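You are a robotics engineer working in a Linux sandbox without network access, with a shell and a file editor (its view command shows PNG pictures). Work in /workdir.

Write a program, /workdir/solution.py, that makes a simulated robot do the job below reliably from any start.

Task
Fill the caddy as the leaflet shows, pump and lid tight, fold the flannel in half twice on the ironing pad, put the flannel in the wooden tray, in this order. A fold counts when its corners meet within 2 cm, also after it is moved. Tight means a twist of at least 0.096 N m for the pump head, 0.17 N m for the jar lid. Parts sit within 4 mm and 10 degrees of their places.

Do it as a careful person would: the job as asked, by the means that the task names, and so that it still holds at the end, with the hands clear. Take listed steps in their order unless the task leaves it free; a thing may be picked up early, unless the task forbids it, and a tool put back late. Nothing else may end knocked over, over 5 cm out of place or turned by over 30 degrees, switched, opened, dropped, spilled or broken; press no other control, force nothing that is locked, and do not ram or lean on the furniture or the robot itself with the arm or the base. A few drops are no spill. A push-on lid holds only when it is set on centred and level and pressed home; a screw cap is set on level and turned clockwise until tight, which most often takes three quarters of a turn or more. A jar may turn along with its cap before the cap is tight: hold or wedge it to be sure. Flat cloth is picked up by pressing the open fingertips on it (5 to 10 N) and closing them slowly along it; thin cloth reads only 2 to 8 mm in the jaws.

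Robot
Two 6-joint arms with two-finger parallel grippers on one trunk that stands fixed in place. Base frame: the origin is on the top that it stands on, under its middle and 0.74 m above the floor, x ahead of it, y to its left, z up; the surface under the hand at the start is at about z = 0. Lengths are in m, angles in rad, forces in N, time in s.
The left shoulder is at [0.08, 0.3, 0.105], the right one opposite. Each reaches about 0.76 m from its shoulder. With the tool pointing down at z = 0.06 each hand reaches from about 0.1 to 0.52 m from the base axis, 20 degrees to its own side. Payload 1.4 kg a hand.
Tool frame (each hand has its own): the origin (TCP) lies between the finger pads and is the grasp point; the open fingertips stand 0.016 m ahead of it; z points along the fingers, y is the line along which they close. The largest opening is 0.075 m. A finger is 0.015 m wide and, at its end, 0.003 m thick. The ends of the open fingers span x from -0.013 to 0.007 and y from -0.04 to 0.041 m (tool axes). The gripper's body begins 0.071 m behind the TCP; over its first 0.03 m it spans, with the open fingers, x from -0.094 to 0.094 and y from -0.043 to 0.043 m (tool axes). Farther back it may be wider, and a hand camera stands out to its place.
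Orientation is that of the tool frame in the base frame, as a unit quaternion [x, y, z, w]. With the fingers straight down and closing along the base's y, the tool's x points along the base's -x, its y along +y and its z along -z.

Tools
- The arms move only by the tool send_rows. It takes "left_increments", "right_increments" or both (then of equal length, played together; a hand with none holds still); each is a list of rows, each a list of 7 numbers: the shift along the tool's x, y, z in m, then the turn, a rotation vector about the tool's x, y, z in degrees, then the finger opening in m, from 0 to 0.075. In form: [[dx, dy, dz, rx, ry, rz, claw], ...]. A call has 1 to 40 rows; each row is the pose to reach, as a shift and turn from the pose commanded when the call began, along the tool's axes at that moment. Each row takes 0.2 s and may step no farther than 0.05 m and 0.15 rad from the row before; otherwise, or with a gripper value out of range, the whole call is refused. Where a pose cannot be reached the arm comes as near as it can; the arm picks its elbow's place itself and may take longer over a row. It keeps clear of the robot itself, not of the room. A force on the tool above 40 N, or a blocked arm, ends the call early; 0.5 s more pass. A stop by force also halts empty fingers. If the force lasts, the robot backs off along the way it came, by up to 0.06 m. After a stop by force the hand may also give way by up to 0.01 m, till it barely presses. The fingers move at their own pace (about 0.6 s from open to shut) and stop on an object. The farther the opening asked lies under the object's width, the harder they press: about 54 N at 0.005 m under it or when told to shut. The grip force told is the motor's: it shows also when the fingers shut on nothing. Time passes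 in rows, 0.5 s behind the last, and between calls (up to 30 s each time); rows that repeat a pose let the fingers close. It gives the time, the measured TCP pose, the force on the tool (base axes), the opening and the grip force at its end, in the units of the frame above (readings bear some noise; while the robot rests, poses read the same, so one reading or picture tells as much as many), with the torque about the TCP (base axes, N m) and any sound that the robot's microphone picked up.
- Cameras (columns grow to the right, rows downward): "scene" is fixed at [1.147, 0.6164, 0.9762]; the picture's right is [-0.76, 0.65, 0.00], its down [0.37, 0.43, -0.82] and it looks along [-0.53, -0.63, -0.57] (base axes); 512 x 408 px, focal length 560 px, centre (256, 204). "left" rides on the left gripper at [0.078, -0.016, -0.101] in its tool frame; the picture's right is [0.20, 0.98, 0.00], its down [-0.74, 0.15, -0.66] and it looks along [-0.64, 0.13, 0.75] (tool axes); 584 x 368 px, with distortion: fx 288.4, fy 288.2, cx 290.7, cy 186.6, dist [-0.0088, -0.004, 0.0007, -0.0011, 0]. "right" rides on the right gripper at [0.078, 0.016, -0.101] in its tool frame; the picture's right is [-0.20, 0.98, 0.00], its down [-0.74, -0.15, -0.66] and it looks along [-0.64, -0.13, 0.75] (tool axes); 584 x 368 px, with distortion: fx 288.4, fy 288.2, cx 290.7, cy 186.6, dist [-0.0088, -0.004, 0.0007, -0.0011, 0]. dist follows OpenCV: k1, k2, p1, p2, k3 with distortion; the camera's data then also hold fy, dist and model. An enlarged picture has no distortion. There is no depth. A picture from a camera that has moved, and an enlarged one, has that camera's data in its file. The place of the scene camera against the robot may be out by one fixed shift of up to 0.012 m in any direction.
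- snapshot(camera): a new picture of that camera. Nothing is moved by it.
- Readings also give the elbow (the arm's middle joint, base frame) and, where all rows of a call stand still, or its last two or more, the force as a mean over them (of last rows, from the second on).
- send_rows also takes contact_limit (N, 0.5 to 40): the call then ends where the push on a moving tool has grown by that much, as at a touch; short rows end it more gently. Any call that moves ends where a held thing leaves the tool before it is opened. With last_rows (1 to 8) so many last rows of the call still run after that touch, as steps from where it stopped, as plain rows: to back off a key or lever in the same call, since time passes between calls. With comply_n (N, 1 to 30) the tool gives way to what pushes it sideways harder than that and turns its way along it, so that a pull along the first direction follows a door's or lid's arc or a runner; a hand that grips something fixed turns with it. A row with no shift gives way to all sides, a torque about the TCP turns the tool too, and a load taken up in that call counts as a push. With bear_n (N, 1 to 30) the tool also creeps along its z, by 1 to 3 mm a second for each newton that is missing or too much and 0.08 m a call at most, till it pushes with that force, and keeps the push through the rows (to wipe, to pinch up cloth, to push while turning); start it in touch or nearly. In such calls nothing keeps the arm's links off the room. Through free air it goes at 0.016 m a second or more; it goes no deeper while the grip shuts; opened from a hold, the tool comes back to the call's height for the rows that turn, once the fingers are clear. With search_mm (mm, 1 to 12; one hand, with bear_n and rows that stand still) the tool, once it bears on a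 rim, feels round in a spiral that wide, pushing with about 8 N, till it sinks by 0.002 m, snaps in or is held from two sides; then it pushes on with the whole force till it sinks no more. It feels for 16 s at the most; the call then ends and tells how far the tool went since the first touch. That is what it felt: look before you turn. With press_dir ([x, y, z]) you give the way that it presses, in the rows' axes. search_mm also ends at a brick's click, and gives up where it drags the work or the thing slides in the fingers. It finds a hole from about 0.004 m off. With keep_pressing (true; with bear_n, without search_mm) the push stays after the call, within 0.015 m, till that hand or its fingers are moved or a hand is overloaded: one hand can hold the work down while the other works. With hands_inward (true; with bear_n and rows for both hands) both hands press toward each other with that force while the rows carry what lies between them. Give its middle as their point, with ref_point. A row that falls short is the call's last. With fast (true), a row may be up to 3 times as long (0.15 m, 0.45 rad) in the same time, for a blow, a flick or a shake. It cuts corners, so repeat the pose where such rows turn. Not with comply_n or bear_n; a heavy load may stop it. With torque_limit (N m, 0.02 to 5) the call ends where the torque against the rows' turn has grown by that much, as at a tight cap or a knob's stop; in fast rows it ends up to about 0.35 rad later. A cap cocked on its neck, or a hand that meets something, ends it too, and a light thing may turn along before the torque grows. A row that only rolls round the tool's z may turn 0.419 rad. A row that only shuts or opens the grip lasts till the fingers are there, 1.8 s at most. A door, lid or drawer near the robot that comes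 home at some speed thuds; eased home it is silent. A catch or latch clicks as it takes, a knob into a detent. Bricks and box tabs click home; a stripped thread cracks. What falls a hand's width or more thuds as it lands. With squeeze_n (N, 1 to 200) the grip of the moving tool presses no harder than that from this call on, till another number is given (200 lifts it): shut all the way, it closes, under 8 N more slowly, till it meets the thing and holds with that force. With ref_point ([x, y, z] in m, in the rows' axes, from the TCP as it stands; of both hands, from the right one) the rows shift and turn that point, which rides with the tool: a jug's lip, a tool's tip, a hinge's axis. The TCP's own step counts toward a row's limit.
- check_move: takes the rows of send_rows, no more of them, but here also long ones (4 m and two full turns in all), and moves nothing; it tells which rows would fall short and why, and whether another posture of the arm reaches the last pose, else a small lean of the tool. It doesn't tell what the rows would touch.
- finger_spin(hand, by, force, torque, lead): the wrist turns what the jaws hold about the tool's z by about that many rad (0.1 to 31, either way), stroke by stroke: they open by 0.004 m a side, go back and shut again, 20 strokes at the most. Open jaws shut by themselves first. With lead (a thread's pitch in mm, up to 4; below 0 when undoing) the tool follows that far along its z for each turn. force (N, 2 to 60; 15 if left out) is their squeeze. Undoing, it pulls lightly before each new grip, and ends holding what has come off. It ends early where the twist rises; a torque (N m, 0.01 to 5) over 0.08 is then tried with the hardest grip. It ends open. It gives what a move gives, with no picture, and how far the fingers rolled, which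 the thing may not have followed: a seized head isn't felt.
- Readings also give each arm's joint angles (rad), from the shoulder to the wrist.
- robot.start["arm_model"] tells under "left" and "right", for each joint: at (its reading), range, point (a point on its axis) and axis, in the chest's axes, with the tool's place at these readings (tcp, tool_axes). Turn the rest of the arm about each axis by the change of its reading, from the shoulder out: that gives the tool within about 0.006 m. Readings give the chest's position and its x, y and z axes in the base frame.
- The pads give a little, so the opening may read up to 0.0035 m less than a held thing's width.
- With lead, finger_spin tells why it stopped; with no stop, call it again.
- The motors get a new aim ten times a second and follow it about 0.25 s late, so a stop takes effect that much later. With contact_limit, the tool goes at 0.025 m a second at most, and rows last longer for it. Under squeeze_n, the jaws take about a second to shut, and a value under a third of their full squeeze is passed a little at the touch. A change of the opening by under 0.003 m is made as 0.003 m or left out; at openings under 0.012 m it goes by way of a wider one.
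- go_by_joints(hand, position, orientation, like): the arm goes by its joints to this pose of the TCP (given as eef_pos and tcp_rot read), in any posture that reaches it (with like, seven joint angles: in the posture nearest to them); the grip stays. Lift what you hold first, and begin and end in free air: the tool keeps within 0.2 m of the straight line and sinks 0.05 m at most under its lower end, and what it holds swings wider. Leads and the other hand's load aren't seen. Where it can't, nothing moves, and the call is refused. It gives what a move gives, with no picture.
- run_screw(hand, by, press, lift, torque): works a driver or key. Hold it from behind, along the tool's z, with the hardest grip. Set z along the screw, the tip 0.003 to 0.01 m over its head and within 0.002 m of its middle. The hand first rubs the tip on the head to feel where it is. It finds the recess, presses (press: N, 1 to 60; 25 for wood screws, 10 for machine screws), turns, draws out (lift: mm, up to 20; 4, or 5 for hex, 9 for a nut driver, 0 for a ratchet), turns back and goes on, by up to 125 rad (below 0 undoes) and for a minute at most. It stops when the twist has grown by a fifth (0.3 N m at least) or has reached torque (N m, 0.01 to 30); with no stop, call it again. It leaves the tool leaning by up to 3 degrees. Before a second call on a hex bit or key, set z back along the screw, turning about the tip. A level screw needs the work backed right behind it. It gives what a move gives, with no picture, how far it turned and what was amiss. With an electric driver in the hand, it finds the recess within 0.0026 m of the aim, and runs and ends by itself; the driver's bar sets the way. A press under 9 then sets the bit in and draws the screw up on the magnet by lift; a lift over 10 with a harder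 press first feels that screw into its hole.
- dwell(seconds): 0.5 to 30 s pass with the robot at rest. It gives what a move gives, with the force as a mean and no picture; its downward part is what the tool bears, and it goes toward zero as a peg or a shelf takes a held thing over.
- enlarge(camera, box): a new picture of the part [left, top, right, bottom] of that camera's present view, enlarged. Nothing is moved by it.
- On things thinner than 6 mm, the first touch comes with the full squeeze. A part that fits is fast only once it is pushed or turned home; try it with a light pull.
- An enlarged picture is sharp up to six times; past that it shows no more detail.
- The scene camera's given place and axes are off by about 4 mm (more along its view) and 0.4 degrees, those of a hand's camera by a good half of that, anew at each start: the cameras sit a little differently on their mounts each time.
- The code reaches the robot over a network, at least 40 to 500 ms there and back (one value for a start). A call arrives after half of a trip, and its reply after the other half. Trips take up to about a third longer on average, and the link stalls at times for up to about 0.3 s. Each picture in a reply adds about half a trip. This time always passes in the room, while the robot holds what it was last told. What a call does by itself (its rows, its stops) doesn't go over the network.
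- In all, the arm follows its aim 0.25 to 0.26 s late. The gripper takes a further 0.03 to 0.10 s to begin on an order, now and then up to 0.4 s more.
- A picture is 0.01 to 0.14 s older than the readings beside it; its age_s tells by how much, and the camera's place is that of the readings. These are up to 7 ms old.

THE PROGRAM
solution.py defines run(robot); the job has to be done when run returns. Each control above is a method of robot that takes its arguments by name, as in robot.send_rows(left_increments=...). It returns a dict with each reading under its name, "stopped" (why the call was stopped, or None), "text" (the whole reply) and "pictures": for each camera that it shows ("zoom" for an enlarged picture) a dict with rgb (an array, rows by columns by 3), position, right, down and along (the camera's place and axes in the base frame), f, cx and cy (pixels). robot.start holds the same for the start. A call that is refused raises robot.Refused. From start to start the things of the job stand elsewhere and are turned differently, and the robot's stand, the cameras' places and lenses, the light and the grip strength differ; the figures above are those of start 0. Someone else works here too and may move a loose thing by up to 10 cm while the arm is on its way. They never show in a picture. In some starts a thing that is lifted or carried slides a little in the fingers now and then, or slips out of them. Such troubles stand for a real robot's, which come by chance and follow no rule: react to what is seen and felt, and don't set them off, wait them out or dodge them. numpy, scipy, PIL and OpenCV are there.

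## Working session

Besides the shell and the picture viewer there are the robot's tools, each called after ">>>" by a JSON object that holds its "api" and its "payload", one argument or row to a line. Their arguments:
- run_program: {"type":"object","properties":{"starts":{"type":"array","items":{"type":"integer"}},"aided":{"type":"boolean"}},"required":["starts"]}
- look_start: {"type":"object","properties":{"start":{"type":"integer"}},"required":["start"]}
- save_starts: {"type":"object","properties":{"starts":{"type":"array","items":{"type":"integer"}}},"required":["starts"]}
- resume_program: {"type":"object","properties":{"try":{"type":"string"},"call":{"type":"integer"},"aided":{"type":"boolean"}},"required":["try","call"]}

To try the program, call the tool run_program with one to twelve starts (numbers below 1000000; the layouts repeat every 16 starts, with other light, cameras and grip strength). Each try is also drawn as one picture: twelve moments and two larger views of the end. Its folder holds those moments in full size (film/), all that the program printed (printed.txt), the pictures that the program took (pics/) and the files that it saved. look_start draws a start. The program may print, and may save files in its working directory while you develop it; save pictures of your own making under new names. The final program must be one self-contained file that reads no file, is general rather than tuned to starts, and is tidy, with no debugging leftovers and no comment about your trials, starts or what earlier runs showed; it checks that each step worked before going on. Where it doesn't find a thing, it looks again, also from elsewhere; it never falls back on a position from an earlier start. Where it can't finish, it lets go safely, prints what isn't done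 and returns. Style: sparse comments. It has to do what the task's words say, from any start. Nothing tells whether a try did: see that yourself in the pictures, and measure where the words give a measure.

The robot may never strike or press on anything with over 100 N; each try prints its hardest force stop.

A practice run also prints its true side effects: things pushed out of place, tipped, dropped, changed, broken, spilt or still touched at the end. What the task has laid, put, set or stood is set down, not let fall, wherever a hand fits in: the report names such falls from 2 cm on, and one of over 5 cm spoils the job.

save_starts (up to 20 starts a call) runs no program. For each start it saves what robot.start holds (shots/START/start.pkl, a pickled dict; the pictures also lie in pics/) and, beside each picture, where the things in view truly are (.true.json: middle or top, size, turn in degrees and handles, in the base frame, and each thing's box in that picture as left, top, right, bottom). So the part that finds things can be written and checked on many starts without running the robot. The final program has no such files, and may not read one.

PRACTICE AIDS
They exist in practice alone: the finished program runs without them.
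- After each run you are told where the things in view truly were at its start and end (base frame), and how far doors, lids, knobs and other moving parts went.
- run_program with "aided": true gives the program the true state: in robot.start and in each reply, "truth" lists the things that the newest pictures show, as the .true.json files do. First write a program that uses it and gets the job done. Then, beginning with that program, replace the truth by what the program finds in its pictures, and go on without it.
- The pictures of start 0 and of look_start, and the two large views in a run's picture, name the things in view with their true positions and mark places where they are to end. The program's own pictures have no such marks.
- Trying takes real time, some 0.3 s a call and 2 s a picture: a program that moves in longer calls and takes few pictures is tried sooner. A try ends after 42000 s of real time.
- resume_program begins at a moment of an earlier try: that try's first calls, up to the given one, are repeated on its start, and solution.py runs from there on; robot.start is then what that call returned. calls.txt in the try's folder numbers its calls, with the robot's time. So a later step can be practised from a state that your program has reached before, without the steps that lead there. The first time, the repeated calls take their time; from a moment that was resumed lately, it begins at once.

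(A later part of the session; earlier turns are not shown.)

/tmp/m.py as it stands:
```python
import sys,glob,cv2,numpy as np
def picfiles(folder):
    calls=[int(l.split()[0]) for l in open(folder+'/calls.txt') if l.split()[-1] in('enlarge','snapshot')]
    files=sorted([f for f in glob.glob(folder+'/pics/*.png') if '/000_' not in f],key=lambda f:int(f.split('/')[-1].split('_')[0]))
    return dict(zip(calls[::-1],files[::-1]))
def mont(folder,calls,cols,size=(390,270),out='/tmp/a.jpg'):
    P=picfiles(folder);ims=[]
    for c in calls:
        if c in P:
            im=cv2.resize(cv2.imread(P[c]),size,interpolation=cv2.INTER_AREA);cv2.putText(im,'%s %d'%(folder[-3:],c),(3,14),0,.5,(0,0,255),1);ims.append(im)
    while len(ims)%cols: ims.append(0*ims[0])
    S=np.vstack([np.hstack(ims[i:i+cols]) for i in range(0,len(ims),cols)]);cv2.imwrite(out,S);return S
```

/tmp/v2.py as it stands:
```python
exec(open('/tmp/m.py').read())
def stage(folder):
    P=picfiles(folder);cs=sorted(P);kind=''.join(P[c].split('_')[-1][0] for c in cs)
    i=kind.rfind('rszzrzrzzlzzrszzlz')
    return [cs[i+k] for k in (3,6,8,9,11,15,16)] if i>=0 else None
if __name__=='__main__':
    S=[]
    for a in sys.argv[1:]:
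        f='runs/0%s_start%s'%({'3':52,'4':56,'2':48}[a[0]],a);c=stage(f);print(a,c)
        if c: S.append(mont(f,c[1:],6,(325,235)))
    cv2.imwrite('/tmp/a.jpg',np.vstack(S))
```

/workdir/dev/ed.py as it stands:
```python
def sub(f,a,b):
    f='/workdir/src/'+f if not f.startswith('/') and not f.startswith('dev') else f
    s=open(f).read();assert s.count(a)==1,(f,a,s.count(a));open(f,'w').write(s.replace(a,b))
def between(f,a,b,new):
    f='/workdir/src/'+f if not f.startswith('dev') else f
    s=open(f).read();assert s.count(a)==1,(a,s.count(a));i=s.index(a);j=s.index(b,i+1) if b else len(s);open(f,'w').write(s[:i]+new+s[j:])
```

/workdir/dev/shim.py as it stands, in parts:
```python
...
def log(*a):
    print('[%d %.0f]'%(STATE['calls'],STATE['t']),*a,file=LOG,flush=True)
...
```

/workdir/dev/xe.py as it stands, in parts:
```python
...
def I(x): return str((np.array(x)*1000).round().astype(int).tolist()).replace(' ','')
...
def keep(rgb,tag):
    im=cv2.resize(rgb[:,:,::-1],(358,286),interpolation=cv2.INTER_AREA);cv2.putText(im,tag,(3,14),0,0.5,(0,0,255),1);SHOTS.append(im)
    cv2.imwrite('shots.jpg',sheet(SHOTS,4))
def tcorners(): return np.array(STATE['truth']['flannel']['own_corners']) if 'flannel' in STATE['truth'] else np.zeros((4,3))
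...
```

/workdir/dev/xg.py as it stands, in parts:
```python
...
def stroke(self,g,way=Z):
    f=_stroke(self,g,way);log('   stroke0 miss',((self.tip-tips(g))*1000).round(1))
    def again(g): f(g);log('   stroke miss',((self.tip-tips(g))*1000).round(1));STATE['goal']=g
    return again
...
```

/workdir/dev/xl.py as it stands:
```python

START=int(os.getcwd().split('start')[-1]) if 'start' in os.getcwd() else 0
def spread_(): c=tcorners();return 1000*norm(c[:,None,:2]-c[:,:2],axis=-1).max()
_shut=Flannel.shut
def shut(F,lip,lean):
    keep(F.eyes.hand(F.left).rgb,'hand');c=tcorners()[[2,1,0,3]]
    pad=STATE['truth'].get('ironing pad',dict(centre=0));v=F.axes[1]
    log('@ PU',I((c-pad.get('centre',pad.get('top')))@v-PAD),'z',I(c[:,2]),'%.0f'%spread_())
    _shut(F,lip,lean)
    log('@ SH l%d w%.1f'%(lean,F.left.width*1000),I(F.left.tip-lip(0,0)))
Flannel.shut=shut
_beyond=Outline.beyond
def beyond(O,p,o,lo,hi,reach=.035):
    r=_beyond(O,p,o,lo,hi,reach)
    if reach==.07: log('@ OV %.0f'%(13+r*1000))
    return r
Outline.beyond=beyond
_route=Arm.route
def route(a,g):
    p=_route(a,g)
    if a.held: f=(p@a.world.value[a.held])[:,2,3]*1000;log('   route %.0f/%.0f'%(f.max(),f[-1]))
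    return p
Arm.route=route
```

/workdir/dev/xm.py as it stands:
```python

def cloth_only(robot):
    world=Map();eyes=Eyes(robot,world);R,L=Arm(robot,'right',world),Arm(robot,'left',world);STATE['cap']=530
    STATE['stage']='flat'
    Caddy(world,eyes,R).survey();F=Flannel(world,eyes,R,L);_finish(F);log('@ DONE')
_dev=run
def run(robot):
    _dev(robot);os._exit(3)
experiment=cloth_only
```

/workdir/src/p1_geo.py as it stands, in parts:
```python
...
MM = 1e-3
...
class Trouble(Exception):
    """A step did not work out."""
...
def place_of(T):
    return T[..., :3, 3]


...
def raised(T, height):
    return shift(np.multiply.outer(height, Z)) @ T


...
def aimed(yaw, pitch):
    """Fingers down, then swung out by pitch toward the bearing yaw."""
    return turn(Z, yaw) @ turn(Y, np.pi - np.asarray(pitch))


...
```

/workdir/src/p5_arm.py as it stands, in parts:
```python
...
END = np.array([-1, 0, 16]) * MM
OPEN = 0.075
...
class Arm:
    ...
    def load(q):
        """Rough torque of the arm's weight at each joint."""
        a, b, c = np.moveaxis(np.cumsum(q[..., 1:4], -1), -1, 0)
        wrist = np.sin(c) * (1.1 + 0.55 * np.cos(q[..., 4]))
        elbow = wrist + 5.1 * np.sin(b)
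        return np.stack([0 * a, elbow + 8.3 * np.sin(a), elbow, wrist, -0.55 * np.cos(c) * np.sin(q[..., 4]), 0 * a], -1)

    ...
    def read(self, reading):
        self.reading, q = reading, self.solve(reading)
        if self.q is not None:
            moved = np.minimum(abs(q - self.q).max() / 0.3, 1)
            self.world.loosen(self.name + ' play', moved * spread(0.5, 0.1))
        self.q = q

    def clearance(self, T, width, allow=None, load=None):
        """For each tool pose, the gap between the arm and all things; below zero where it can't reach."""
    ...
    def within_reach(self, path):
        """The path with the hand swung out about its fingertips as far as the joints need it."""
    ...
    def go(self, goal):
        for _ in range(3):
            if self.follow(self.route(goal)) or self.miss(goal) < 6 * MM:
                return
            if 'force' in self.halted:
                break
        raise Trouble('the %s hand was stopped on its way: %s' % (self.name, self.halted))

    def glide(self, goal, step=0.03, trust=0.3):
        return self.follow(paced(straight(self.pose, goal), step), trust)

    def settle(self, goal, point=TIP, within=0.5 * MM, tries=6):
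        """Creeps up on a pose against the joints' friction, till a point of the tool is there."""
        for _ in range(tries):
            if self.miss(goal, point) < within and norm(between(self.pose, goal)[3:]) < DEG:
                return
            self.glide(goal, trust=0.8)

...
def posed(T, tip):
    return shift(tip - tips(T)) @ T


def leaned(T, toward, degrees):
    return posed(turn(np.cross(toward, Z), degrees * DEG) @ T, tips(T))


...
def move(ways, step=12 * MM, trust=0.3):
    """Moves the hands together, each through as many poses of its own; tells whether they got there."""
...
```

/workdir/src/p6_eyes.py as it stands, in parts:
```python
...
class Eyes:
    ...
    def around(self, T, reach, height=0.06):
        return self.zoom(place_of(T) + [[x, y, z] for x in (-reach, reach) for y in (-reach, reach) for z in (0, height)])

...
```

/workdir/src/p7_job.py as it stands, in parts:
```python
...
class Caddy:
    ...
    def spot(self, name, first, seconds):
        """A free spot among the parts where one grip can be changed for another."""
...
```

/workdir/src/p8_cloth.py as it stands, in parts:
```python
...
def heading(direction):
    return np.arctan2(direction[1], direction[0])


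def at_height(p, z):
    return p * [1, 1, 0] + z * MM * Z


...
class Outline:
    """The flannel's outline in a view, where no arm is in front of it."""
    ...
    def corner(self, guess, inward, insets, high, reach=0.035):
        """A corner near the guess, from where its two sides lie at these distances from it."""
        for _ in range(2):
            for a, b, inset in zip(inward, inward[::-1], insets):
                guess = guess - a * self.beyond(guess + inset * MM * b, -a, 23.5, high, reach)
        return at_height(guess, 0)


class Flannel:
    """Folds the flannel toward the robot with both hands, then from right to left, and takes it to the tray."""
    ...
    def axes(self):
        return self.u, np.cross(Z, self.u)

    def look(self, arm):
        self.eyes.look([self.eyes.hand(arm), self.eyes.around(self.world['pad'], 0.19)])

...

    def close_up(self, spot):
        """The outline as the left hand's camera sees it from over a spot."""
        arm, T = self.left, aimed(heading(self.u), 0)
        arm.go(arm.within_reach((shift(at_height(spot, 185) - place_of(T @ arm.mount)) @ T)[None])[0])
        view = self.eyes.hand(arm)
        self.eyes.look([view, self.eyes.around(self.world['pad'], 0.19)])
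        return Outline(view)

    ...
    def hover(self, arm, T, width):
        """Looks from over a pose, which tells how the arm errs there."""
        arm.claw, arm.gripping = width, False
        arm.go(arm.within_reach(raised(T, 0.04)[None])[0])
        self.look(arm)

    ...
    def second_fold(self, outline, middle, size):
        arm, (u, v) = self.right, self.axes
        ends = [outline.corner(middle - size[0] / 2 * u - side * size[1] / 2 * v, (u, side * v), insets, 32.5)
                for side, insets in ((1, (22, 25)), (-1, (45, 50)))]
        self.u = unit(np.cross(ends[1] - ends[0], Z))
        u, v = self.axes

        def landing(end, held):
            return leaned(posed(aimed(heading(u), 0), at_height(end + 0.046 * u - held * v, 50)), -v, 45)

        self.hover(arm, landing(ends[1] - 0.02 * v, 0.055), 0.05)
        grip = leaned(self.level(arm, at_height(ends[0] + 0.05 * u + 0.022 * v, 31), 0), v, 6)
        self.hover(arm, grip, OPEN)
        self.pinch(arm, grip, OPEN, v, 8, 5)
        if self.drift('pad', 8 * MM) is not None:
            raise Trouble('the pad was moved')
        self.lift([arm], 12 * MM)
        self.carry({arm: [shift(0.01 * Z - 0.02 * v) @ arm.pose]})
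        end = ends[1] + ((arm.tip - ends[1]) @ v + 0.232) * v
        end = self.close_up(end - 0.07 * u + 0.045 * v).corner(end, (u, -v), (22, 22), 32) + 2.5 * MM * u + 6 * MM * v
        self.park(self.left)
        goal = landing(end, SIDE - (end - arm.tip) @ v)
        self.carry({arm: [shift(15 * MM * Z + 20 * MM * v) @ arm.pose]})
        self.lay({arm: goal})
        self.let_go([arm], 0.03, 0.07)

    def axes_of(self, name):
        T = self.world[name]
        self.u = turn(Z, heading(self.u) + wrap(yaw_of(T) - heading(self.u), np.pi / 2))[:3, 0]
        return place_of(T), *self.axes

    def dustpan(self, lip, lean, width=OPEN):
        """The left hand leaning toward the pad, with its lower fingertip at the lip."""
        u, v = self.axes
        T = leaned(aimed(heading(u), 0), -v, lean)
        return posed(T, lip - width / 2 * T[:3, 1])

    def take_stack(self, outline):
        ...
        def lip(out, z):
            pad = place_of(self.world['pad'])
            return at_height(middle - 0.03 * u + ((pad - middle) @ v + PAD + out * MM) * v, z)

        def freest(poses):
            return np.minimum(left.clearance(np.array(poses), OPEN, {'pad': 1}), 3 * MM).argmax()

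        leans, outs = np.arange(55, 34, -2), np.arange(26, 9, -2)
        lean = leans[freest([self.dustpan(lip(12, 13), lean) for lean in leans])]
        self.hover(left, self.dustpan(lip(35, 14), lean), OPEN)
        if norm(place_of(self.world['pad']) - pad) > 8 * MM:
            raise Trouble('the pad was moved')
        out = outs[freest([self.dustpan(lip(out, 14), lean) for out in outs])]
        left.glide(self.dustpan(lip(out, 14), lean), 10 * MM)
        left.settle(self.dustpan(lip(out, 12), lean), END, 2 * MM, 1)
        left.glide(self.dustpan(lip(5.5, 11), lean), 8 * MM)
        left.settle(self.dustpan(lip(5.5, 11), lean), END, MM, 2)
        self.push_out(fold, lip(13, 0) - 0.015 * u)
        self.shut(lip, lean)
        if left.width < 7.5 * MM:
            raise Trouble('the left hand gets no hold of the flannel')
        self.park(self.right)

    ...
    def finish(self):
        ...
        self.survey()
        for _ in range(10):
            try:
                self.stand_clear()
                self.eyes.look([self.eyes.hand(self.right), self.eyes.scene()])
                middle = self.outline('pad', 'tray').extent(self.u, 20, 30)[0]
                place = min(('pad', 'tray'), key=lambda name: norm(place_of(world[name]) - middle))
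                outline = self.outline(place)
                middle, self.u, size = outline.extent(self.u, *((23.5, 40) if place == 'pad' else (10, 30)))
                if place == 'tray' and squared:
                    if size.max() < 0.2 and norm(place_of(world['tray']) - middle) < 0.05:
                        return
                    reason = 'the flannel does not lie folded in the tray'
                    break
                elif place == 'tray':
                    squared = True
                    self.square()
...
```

View /tmp/a.jpg

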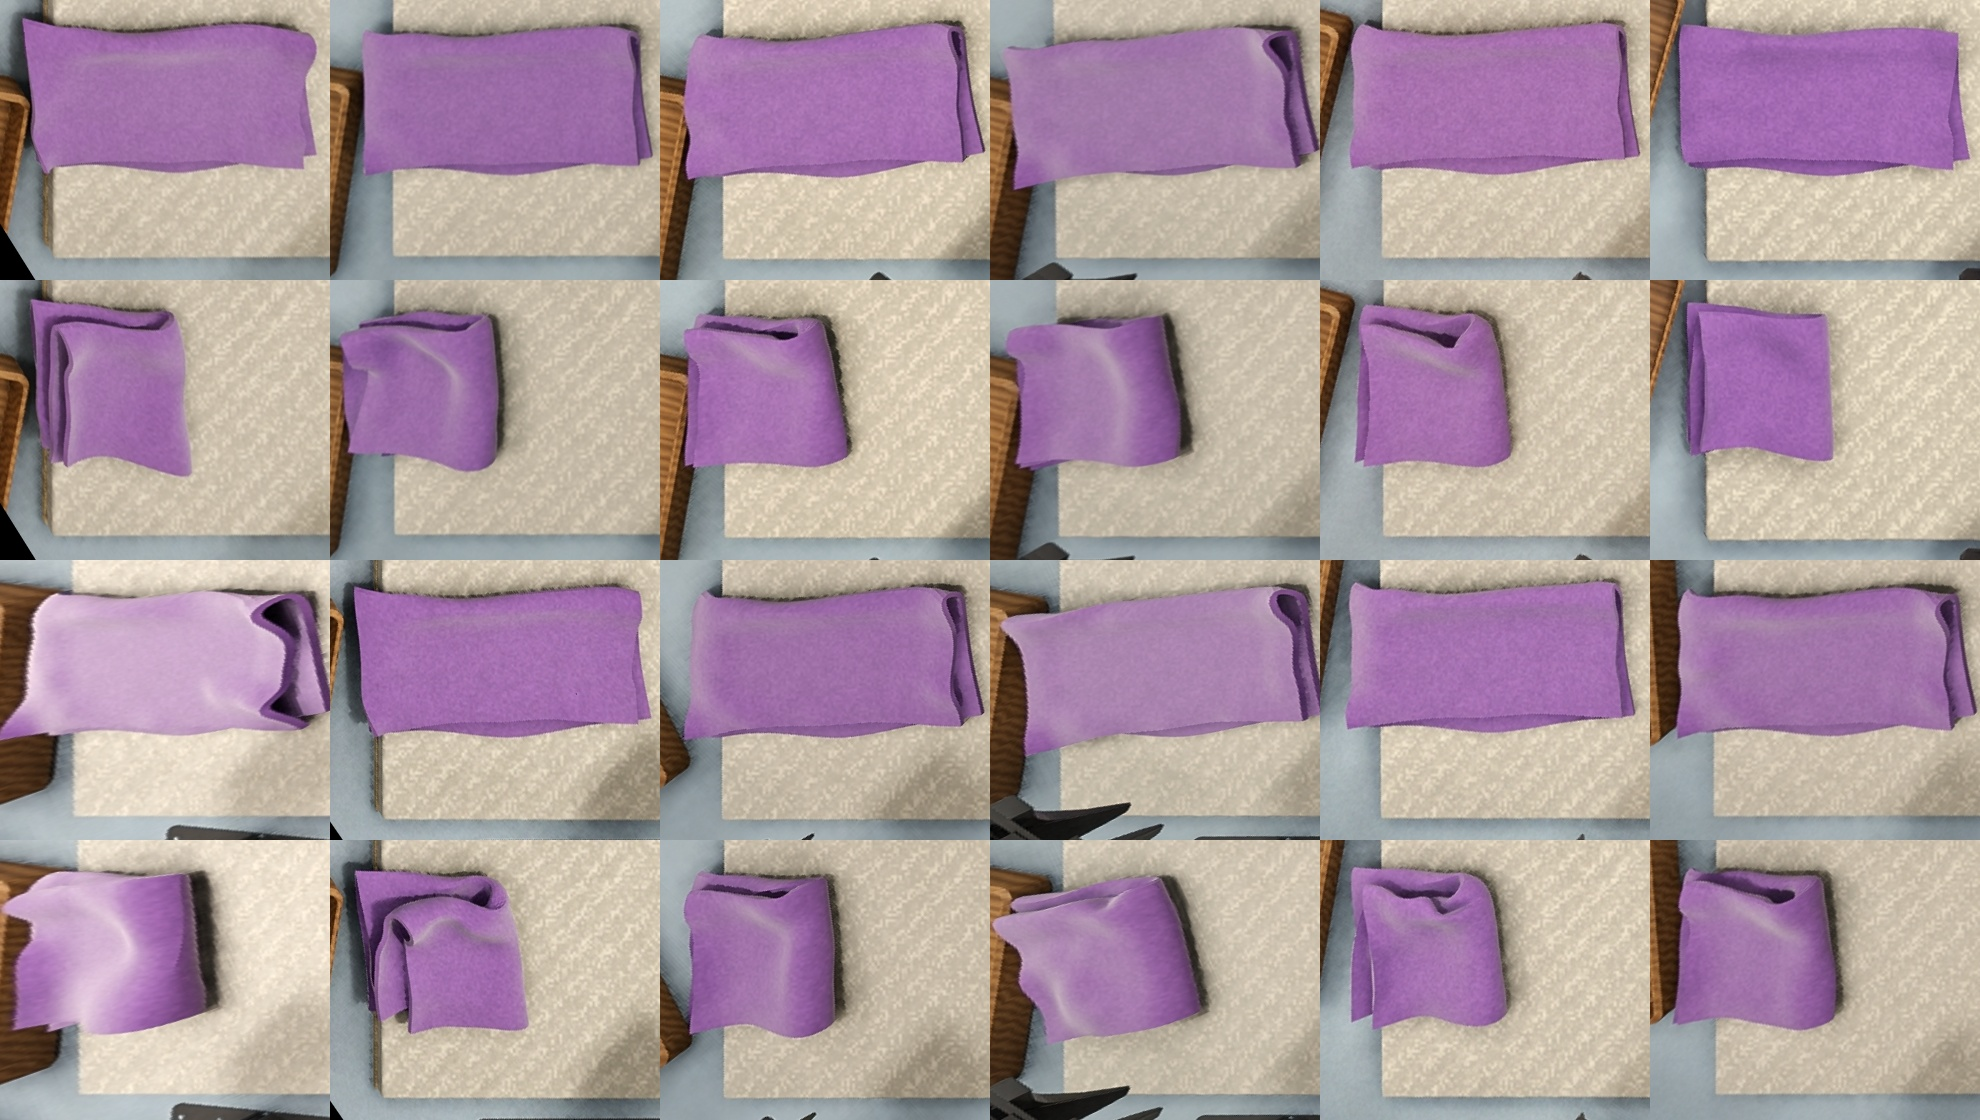

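```bash
cd /workdir; python - <<'E'
exec(open('/tmp/v2.py').read().split("if __name__")[0])
S=[]
for a in '403 308 300 400 405 408'.split():
    f='runs/0%s_start%s'%({'3':52,'4':56}[a[0]],a);c=stage(f);P=picfiles(f)
    ims=[]
    for k in (c[2],c[4],c[5],c[6]):
        im=cv2.imread(P[k]);L=np.log(im.astype(np.float32)+40);m=cv2.morphologyEx((np.minimum(L[...,0],L[...,2])-L[...,1]>.1).astype(np.uint8),cv2.MORPH_OPEN,np.ones((5,5)))
        x,y,w,h=cv2.boundingRect(m);s=max(w/1.3,h)*.6;cx,cy=x+w/2,y+h/2
        im=cv2.warpAffine(im,np.array([[125/s,0,162-cx*125/s],[0,125/s,125-cy*125/s]]),(324,250),flags=cv2.INTER_CUBIC);cv2.putText(im,'%s %d'%(a,k),(3,14),0,.5,(0,0,255),1);ims.append(im)
    S.append(np.vstack(ims))
cv2.imwrite('/tmp/a.jpg',np.hstack(S))
E
head -5 runs/056_start403/calls.txt; grep -n "'tray'" src/p2_shapes.py | head; grep -n "def clearance" -A25 src/p5_arm.py;  grep -n "def glide" -A32 src/p5_arm.py; grep -n "^def move" -A32 src/p5_arm.py; grep -n "def leaned" -A6 src/p*.py
```

```text
1 1.0 s enlarge
2 2.8 s enlarge
3 12.0 s send_rows
4 12.4 s enlarge
5 13.1 s snapshot
204:    'tray': Shape(
145:    def clearance(self, T, width, allow=None, load=None):
146-        """For each tool pose, the gap between the arm and all things; below zero where it can't reach."""
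147-        poses = T.reshape(-1, 4, 4)
148-        q, room = self.joints(poses)
149-        gap, able = np.minimum(room, 0) - FAR, np.flatnonzero(room > 0.02)
150-        hand = [carry(F, FINGER_SKIN) for F in self.fingers(np.eye(4), width)] + [self.body_skin]
151-        slack = [FINGER_SLACK, FINGER_SLACK, np.full(len(self.body_skin), 4 * MM)]
152-        if load is not None:
153-            hand, slack = hand + [load], slack + [np.zeros(len(load))]
154-        slack = np.concatenate(slack + [np.full(len(points), 8 * MM) for _, points in LINK_SKINS])
155-        for first in range(0, len(able), 300):
156-            some = able[first:first + 300]
157-            frames = self.true_frames(q[some])
158-            P = [carry(poses[some], np.vstack(hand))] + [carry(frames[j], points) for j, points in LINK_SKINS]
159-            gap[some] = (self.world.distance(np.concatenate(P, 1), allow or {}, self) - slack).min(1)
160-        return gap.reshape(T.shape[:-2])
161-
162-    def sweep(self, a, b, shares):
163-        return self.tool(a + np.outer(shares, b - a))
164-
165-    def within_reach(self, path):
166-        """The path with the hand swung out about its fingertips as far as the joints need it."""
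167-        def swung(angles):
168-            axes = unit(np.cross(tips(path) - self.foot, Z)) * angles[..., None]
169-            return posed(small(np.concatenate([0 * axes, axes], -1)) @ path, tips(path))
170-
292:    def glide(self, goal, step=0.03, trust=0.3):
293-        return self.follow(paced(straight(self.pose, goal), step), trust)
294-
295-    def settle(self, goal, point=TIP, within=0.5 * MM, tries=6):
296-        """Creeps up on a pose against the joints' friction, till a point of the tool is there."""
297-        for _ in range(tries):
298-            if self.miss(goal, point) < within and norm(between(self.pose, goal)[3:]) < DEG:
299-                return
300-            self.glide(goal, trust=0.8)
301-
302-    def stroke(self, goal, way=Z):
303-        """Plans a short stroke down a way to a pose, in which every joint slides and so lags by the same each time."""
304-        top = shift(16 * MM * way) @ goal
305-        tops = posed(small(RANDOM.uniform(-3, 3, (200, 6)) * np.repeat((0, DEG), 3)) @ top, tips(top))
306-        q, (backs, room) = self.joints(goal)[0], self.joints(tops)
307-        merit = ((backs - q) * np.sign(self.joints(top)[0] - q)).min(1) + np.minimum(room - 0.03, 0)
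308-        beyond = np.outer((0.6, 1, 1, 0.6, 0.25, 0), backs[merit.argmax()] - q)
309-        self.drive(q + beyond, True)
310-        return lambda goal: self.drive(self.joints(goal)[0] + beyond + self.lag, True)
311-
312-    def miss(self, goal, point=TIP):
313-        return norm((carry(goal, point[None]) - carry(self.pose, point[None])) * [1, 1, 0.5])
314-
315-    def levers(self, q, point):
316-        """How a point of the tool shifts and turns with each joint."""
317-        frames = np.stack(self.true_frames(q)[:6], -3)
318-        axes = (frames[..., :3, :3] @ np.array(self.AXES)[..., None])[..., 0]
319-        return np.concatenate([np.cross(axes, point - place_of(frames)), axes], -1)
320-
321-    def pressing(self, path, point, forces):
322-        """The joint aims that follow the path and press on a point with these forces, each soft joint beyond its place."""
323-        q = self.joints(path)[0]
324-        beyond = (self.levers(q, point)[..., :3] * forces[:, None]).sum(-1) / self.STIFFNESS
373:def move(ways, step=12 * MM, trust=0.3):
374-    """Moves the hands together, each through as many poses of its own; tells whether they got there."""
375-    joints = {arm: np.vstack([arm.q, arm.joints(arm.within_reach(through([arm.pose, *way])))[0]]) for arm, way in ways.items()}
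376-    gone = np.r_[0, np.cumsum(np.max([lengths(arm.tool(q), step, 0.085) for arm, q in joints.items()], 0))]
377-    marks = np.linspace(0, gone[-1], int(gone[-1]) + 2)[1:]
378-    for arm in ways:
379-        arm.trust(trust)
380-    return all(play({arm: np.transpose([np.interp(marks[i:i + 40], gone, angle) for angle in q.T]) for arm, q in joints.items()})
381-               for i in range(0, len(marks), 40))
382-
383-
384-def play(aims):
385-    rows = {arm: arm.rows(aims[arm]) for arm in aims}
386-    reply = order(next(iter(rows)).robot, rows)
387-    for arm in rows:
388-        arm.moved(rows[arm], reply)
389-    return not arm.halted
390-
391-
392-def order(robot, rows, **options):
393-    try:
394-        return robot.send_rows(**{arm.name + '_increments': rows[arm] for arm in rows}, **options)
395-    except robot.Refused as error:
396-        for arm in rows:
397-            arm.command = arm.reading
398-        raise Trouble('a move was refused: %s' % error) from None
399-
400-
src/p5_arm.py:362:def leaned(T, toward, degrees):
src/p5_arm.py-363-    return posed(turn(np.cross(toward, Z), degrees * DEG) @ T, tips(T))
src/p5_arm.py-364-
src/p5_arm.py-365-
src/p5_arm.py-366-def through(poses):
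src/p5_arm.py-367-    """A dense path on which the fingertips go straight from pose to pose."""
src/p5_arm.py-368-    shares = np.linspace(0, 1, 31)[1:, None]
```

View /tmp/a.jpg

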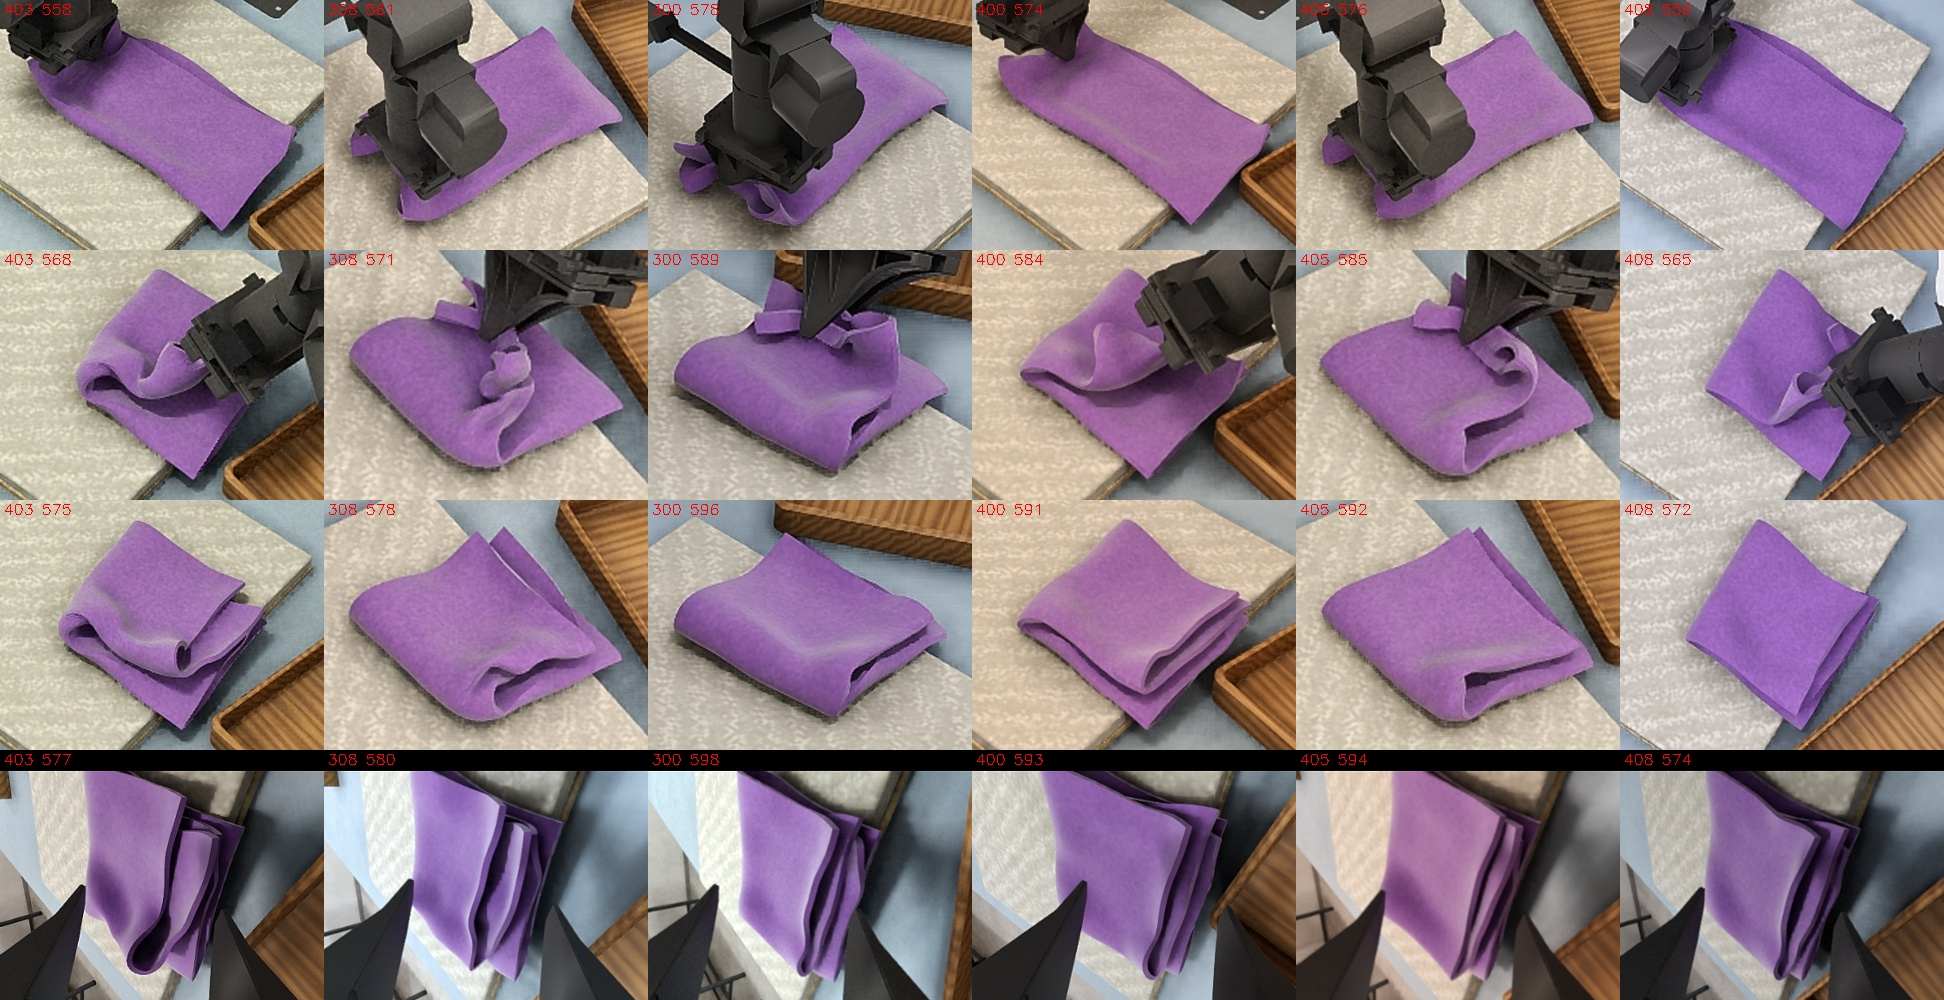

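```bash
cd /workdir; sed -n 200,212p src/p2_shapes.py; grep -h "# square" runs/051_*/log.txt; grep -n "FINGER\b\|^FINGER\|^TIP\|^END\|def tips\|def posed\|def aimed" -A2 src/p*.py | head -70; grep -n "def send" -A22 src/p5_arm.py;  grep -n "def distance" -A16 src/p4_map.py; python - <<'E'
exec(open('/tmp/m.py').read())
ims=[]
for a in '403 308 300 401 405 408 409 410'.split():
    f='runs/0%s_start%s'%({'3':52,'4':56}[a[0]],a);P=picfiles(f);cs=sorted(P)
    c=[c for c in cs if 'left' in P[c]][-1]
    ims.append(np.vstack([mont(f,[c],1,(480,302)),mont(f,[cs[-1]],1,(480,382))[40:340]]))
cv2.imwrite('/tmp/a.jpg',np.vstack([np.hstack(ims[:4]),np.hstack(ims[4:])]))
E
```

```text
        [square(164, 0, 10), square(164.5, 6, 10), square(163.3, 20, 10)],
        [box(164.4, -164.4, 164.4, 0, 6), box(163.3, -163.3, 163.3, 0, 20), box(160, -160, 160, 0, 22)], [],
        (211, 201, 185), square(154, 22, 0), 90, 0.8),
    'flannel': Shape([selvedge(23.5), selvedge(27.3)], [flat_cloth], [], (163, 120, 178), square(125, 27, 0), 360, 0.8),
    'tray': Shape(
        [square(106.5, 0.3, 14), square(107.3, 26, 14), square(102, 26, 14)],
        [box(107, -107, 107, 0, 26)], [box(102, -102, 102, 5, 50)], (151, 102, 58), square(80, 8, 0), 90, 0.8),
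    'leaflet': Shape(
        [loop(BOARD)], [convex(BOARD + [(-96, -210, 0), (-96, 210, 0)])], [], (223, 215, 204),
        loop([(90, -202, 9), (90, 202, 9), (-60, 202, 258), (-60, -202, 258)]), 360, 3),
}

# The hand, in its tool frame; a finger is given from its inner face outward.
[118 229] # square [[208,174,36],[207,165,26],[206,164,8],[203,165,40]]
[124 172] # square [[207,158,23],[204,160,18],[200,155,8],[212,156,31]]
[124 236] # square [[342,177,23],[330,180,15],[325,175,8],[339,171,31]]
[116 182] # square [[272,191,23],[265,192,15],[261,189,8],[269,183,31]]
[124 175] # square [[222,158,25],[222,162,21],[218,161,8],[229,152,31]]
[117 170] # square [[251,129,21],[252,130,15],[250,126,8],[251,125,29]]
[117 210] # square [[342,166,19],[346,153,13],[343,152,8],[337,158,24]]
[112 178] # square [[117,124,20],[122,130,18],[115,126,8],[115,114,28]]
[127 179] # square [[274,124,22],[285,132,18],[275,122,8],[287,122,33]]
[117 188] # square [[335,201,21],[338,199,16],[330,198,8],[333,189,33]]
[124 198] # square [[176,128,21],[182,128,16],[176,125,8],[183,118,32]]
[122 183] # square [[217,171,23],[215,172,18],[210,166,8],[219,163,32]]
src/p1_geo.py:108:def aimed(yaw, pitch):
src/p1_geo.py-109-    """Fingers down, then swung out by pitch toward the bearing yaw."""
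src/p1_geo.py-110-    return turn(Z, yaw) @ turn(Y, np.pi - np.asarray(pitch))
--
src/p2_shapes.py:213:FINGER_EDGES = Shape([line((4.4, 0.3, 16.2), (5.15, 2.7, 16), step=0.6),
src/p2_shapes.py-214-                      line((5.15, 2.7, 16), (5.35, 7.5, -11.5)), line((5.35, 7.5, -11.5), (5.5, 23.6, -50.2)),
src/p2_shapes.py-215-                      line((-6.2, 0.1, 15.2), (-24.75, 0.45, -5.5)), line((-24.75, 0.45, -5.5), (-50, 2.4, -33.3))])
src/p2_shapes.py:216:FINGER = [
src/p2_shapes.py-217-    [(5, 0, 16), (5, 3, 16), (-7, 0, 16), (-7, 3, 16), (6, 0, -11), (6, 7.5, -11), (-30, 0, -11), (-30, 7, -11)],
src/p2_shapes.py-218-    [(6, 0, -11), (6, 7.5, -11), (-30, 0, -11), (-30, 7, -11), (6, 0, -50), (6, 24, -50), (-68, 2, -51),
--
src/p5_arm.py:3:FINGER_SKIN = np.vstack([skin(piece, step) for piece, step in zip(FINGER, (4, 8, 16))])
src/p5_arm.py:4:FINGER_SLACK = np.interp(FINGER_SKIN[:, 2], (-0.06, 0), (3 * MM, 0))
src/p5_arm.py-5-LINK_SKINS = [(joint, skin(piece, 28)) for joint, piece in LINKS[2:]]
src/p5_arm.py:6:TIP = np.array([-1, 0, 11]) * MM
src/p5_arm.py:7:END = np.array([-1, 0, 16]) * MM
src/p5_arm.py-8-OPEN = 0.075
src/p5_arm.py-9-MARGIN = 10 * MM
--
src/p5_arm.py:127:        pieces = [carry(F, np.array(piece) * MM) for F in self.fingers(T, self.width) for piece in FINGER]
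src/p5_arm.py-128-        if own:
src/p5_arm.py-129-            return pieces + [carry(T, self.body[0])]
--
src/p5_arm.py:354:def tips(T):
src/p5_arm.py-355-    return carry(T, END[None])[..., 0, :]
src/p5_arm.py-356-
--
src/p5_arm.py:358:def posed(T, tip):
src/p5_arm.py-359-    return shift(tip - tips(T)) @ T
src/p5_arm.py-360-
--
src/p7_job.py:481:    return np.min([convex(piece)(P) for piece in FINGER], axis=(0, 2)) * MM - 3 * MM
src/p7_job.py-482-
src/p7_job.py-483-
267:    def send(self, rows, loaded=False, **options):
268-        self.moved(rows, order(self.robot, {self: rows}, **options), loaded)
269-        if 'bear_n' in options:
270-            self.command = self.reading
271-        return not self.halted
272-
273-    def drive(self, aims, loaded=False):
274-        """Sends joint aims as rows, with more between them where a step is too long; tells whether all of them ran."""
275-        aims = np.vstack([self.solve(self.command), aims])
276-        counts = lengths(self.frames(aims)[-1], 0.045, 0.135).astype(int) + 1
277-        aims = np.vstack([np.linspace(a, b, count + 1)[1:] for a, b, count in zip(aims, aims[1:], counts)])
278-        return all(self.send(self.rows(aims[i:i + 40]), loaded) for i in range(0, len(aims), 40))
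279-
280-    def follow(self, path, trust=0.3):
281-        self.trust(trust)
282-        return self.drive(self.joints(path)[0])
283-
284-    def go(self, goal):
285-        for _ in range(3):
286-            if self.follow(self.route(goal)) or self.miss(goal) < 6 * MM:
287-                return
288-            if 'force' in self.halted:
289-                break
65:    def distance(self, P, allow, mover=None):
66-        """How far the points are from the table, the things and the rest of the robot, up to FAR, plus allowances."""
67-        flat = P.reshape(-1, 3)
68-        post = np.hypot(flat[:, 0], flat[:, 1]) - np.interp(flat[:, 2], (0.03, 0.08), (0.055, 0.025))
69-        d = np.minimum(np.minimum(flat[:, 2], post), FAR)
70-        layers = {}
71-        for name in self.things:
72-            if allow.get(name, 0) < 1 and self.parent[name] not in self.arms:
73-                T, shape = self[name], SHAPES[name]
74-                corners = carry(T, shape.points)
75-                low, high = corners.min(0) - FAR - abs(shape.radii).max(), corners.max(0) + FAR + abs(shape.radii).max()
76-                layer = int(high[2] / 0.05) + 1
77-                if layer not in layers:
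78-                    index = np.flatnonzero(flat[:, 2] < 0.05 * layer)
79-                    layers[layer] = index, flat[index, 0], flat[index, 1]
80-                index, x, y = layers[layer]
81-                near = index[(x > low[0]) & (x < high[0]) & (y > low[1]) & (y < high[1])]
```

View /tmp/a.jpg

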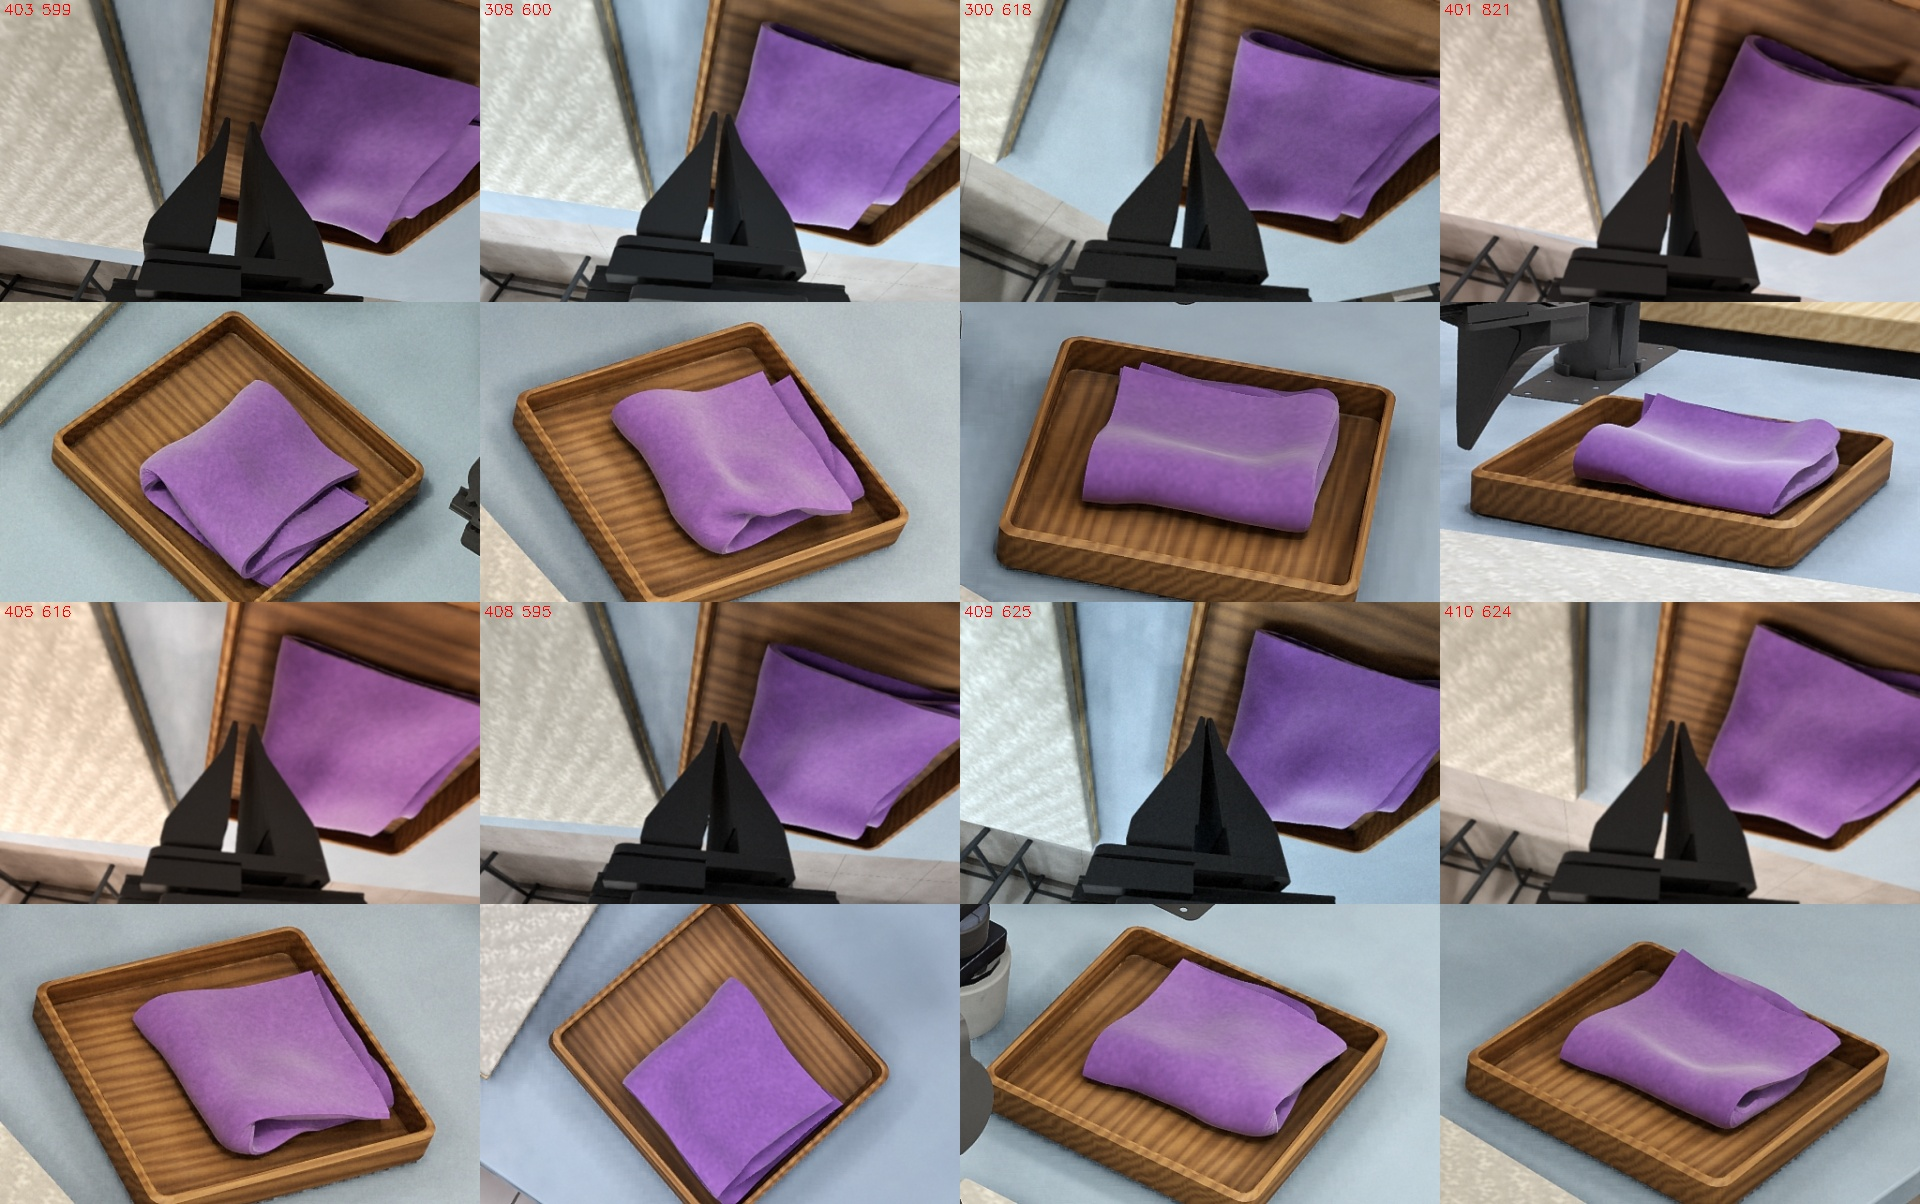

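```bash
cd /workdir; python - <<'E'
exec(open('/workdir/dev/ed.py').read())
f='p8_cloth.py'
between(f,"        def freest(poses):","        left.glide(self.dustpan(lip(5.5, 11), lean), 8 * MM)",'''        def freest(poses, gap):
            return np.minimum(left.clearance(np.array(poses), OPEN, {'pad': 1}), gap * MM).argmax()

        def farthest(most, z):
            poses = [self.dustpan(lip(out, z), lean) for out in range(most, 9, -1)]
            return poses[freest(poses, 0.5)]

        leans = np.arange(55, 34, -2)
        lean = leans[freest([self.dustpan(lip(16, 13), lean) for lean in leans], 3)]
        self.hover(left, self.dustpan(lip(45, 14), lean), OPEN)
        if norm(place_of(self.world['pad']) - pad) > 8 * MM:
            raise Trouble('the pad was moved')
        way = [farthest(most, z) for most, z in ((42, 38), (38, 30), (34, 25), (31, 20), (26, 14))]
        move({left: way}, 8 * MM)
        left.settle(raised(way[-1], -2 * MM), END, 2 * MM, 1)
''')
sub(f,"+ 2.5 * MM * u + 6 * MM * v","+ 2.5 * MM * u + 10 * MM * v")
sub(f,"else (10, 30)))","else (10, 50)))")
sub(f,'''        """The outline as the left hand's camera sees it from over a spot."""''','''        """The left hand's view from over a spot."""''')
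sub(f,"def close_up(self, spot):","def close_up(self, spot, name):")
sub(f,'''        self.eyes.look([view, self.eyes.around(self.world['pad'], 0.19)])
        return Outline(view)''','''        self.eyes.look([view, self.eyes.around(self.world[name], 0.19)])
        return view''')
sub(f,"end = self.close_up(end - 0.07 * u + 0.045 * v).corner(","end = Outline(self.close_up(end - 0.07 * u + 0.045 * v, 'pad')).corner(")
E
grep -n "def take_stack" -A40 src/p8_cloth.py
cat > dev/xn.py <<'E'

def tray_corners(F):
    t=STATE['truth']['wooden tray'];m=np.array(t.get('centre',t.get('top')));B=np.array(F.axes)
    return (tcorners()[[2,1,0,3]]-m)@B.T
def peek(F,tag):
    middle,u,v=F.axes_of('tray')
    view=F.close_up(middle-0.1*u+0.13*v,'tray');keep(view.rgb,tag);c=tray_corners(F)
    pickle.dump(dict(rgb=view.picture['rgb'],picture=view.picture,T=view.T,middle=F.axes_of('tray'),c=c,z=tcorners()[[2,1,0,3],2]),open('peek_%s.pkl'%tag,'wb'))
    log('@ PK'+tag,I(c),'%.0f'%spread_())
def drag(F,along,z,d):
    arm=F.left
    def at(along,z):
        middle,u,v=F.axes_of('tray')
        return arm.within_reach(leaned(posed(aimed(heading(u),0),at_height(middle-0.03*u+along*MM*v,z)),-v,8)[None])[0]
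    arm.go(at(along,60));arm.stroke(at(along,50))(at(along,z));a=arm.tip
    move({arm:[at(along+d,z)]},4*MM);b=arm.tip;move({arm:[at(along+d,60)]},10*MM)
    log('@ dr%d z%.0f>%.0f d%.0f'%(along,a[2]*1000,b[2]*1000,(b-a)@F.axes[1]*1000))
_sq=Flannel.square
def square(F):
    _sq(F);peek(F,'0')
    for i,(al,z) in enumerate([(35,21),(-18,23)][::1 if START%2 else -1]):
        drag(F,al,z,12);peek(F,str(i+1))
    log('@ DONE');os._exit(3)
Flannel.square=square
E
python - <<'E'
import json
print([t['name'] for t in json.load(open('/workdir/shots/0/pics/000_scene.true.json'))['things']])
E
dev/mk.sh dev/devutil.py dev/shim.py dev/xe.py dev/xg.py dev/xl.py dev/xm.py dev/xn.py
```

```text
276:    def take_stack(self, outline):
277-        """The left hand slides under the stack's open end where that juts out over the pad, and shuts on all its layers."""
278-        left = self.left
279-        pad, u, v = self.axes_of('pad')
280-        middle, _, size = outline.extent(u, 23.5, 42)
281-        fold = middle - size[1] / 2 * v
282-        fold = fold - v * outline.beyond(fold, -v, 30, 36)
283-
284-        def lip(out, z):
285-            pad = place_of(self.world['pad'])
286-            return at_height(middle - 0.03 * u + ((pad - middle) @ v + PAD + out * MM) * v, z)
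287-
288-        def freest(poses, gap):
289-            return np.minimum(left.clearance(np.array(poses), OPEN, {'pad': 1}), gap * MM).argmax()
290-
291-        def farthest(most, z):
292-            poses = [self.dustpan(lip(out, z), lean) for out in range(most, 9, -1)]
293-            return poses[freest(poses, 0.5)]
294-
295-        leans = np.arange(55, 34, -2)
296-        lean = leans[freest([self.dustpan(lip(16, 13), lean) for lean in leans], 3)]
297-        self.hover(left, self.dustpan(lip(45, 14), lean), OPEN)
298-        if norm(place_of(self.world['pad']) - pad) > 8 * MM:
299-            raise Trouble('the pad was moved')
300-        way = [farthest(most, z) for most, z in ((42, 38), (38, 30), (34, 25), (31, 20), (26, 14))]
301-        move({left: way}, 8 * MM)
302-        left.settle(raised(way[-1], -2 * MM), END, 2 * MM, 1)
303-        left.glide(self.dustpan(lip(5.5, 11), lean), 8 * MM)
304-        left.settle(self.dustpan(lip(5.5, 11), lean), END, MM, 2)
305-        self.push_out(fold, lip(13, 0) - 0.015 * u)
306-        self.shut(lip, lean)
307-        if left.width < 7.5 * MM:
308-            raise Trouble('the left hand gets no hold of the flannel')
309-        self.park(self.right)
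310-
311-    def push_out(self, fold, mark):
312-        """Pushes the stack by its fold, if need be, till the left hand's camera sees its open end at the mark."""
313-        arm, v, push = self.right, self.axes[1], 0
314-
315-        def pusher(along, z=28):
316-            return posed(aimed(heading(-v), -18 * DEG), at_height(fold + along * v, z))
['dispenser bottle', 'hand cream jar', 'tealight holder', 'red tealight', 'amber glass shade', 'soap dish', 'slatted soap rest', 'honey soap', 'pump head', 'jar lid', 'flannel', 'ironing pad', 'wooden tray', 'bamboo caddy', 'caddy leaflet', 'pump block']
```

```bash
cd /workdir; sed -i 's/lip(16, 13), lean/lip(14, 13), lean/' src/p8_cloth.py; dev/mk.sh dev/devutil.py dev/shim.py dev/xe.py dev/xg.py dev/xl.py dev/xm.py dev/xn.py
```

```text
(no output)
```

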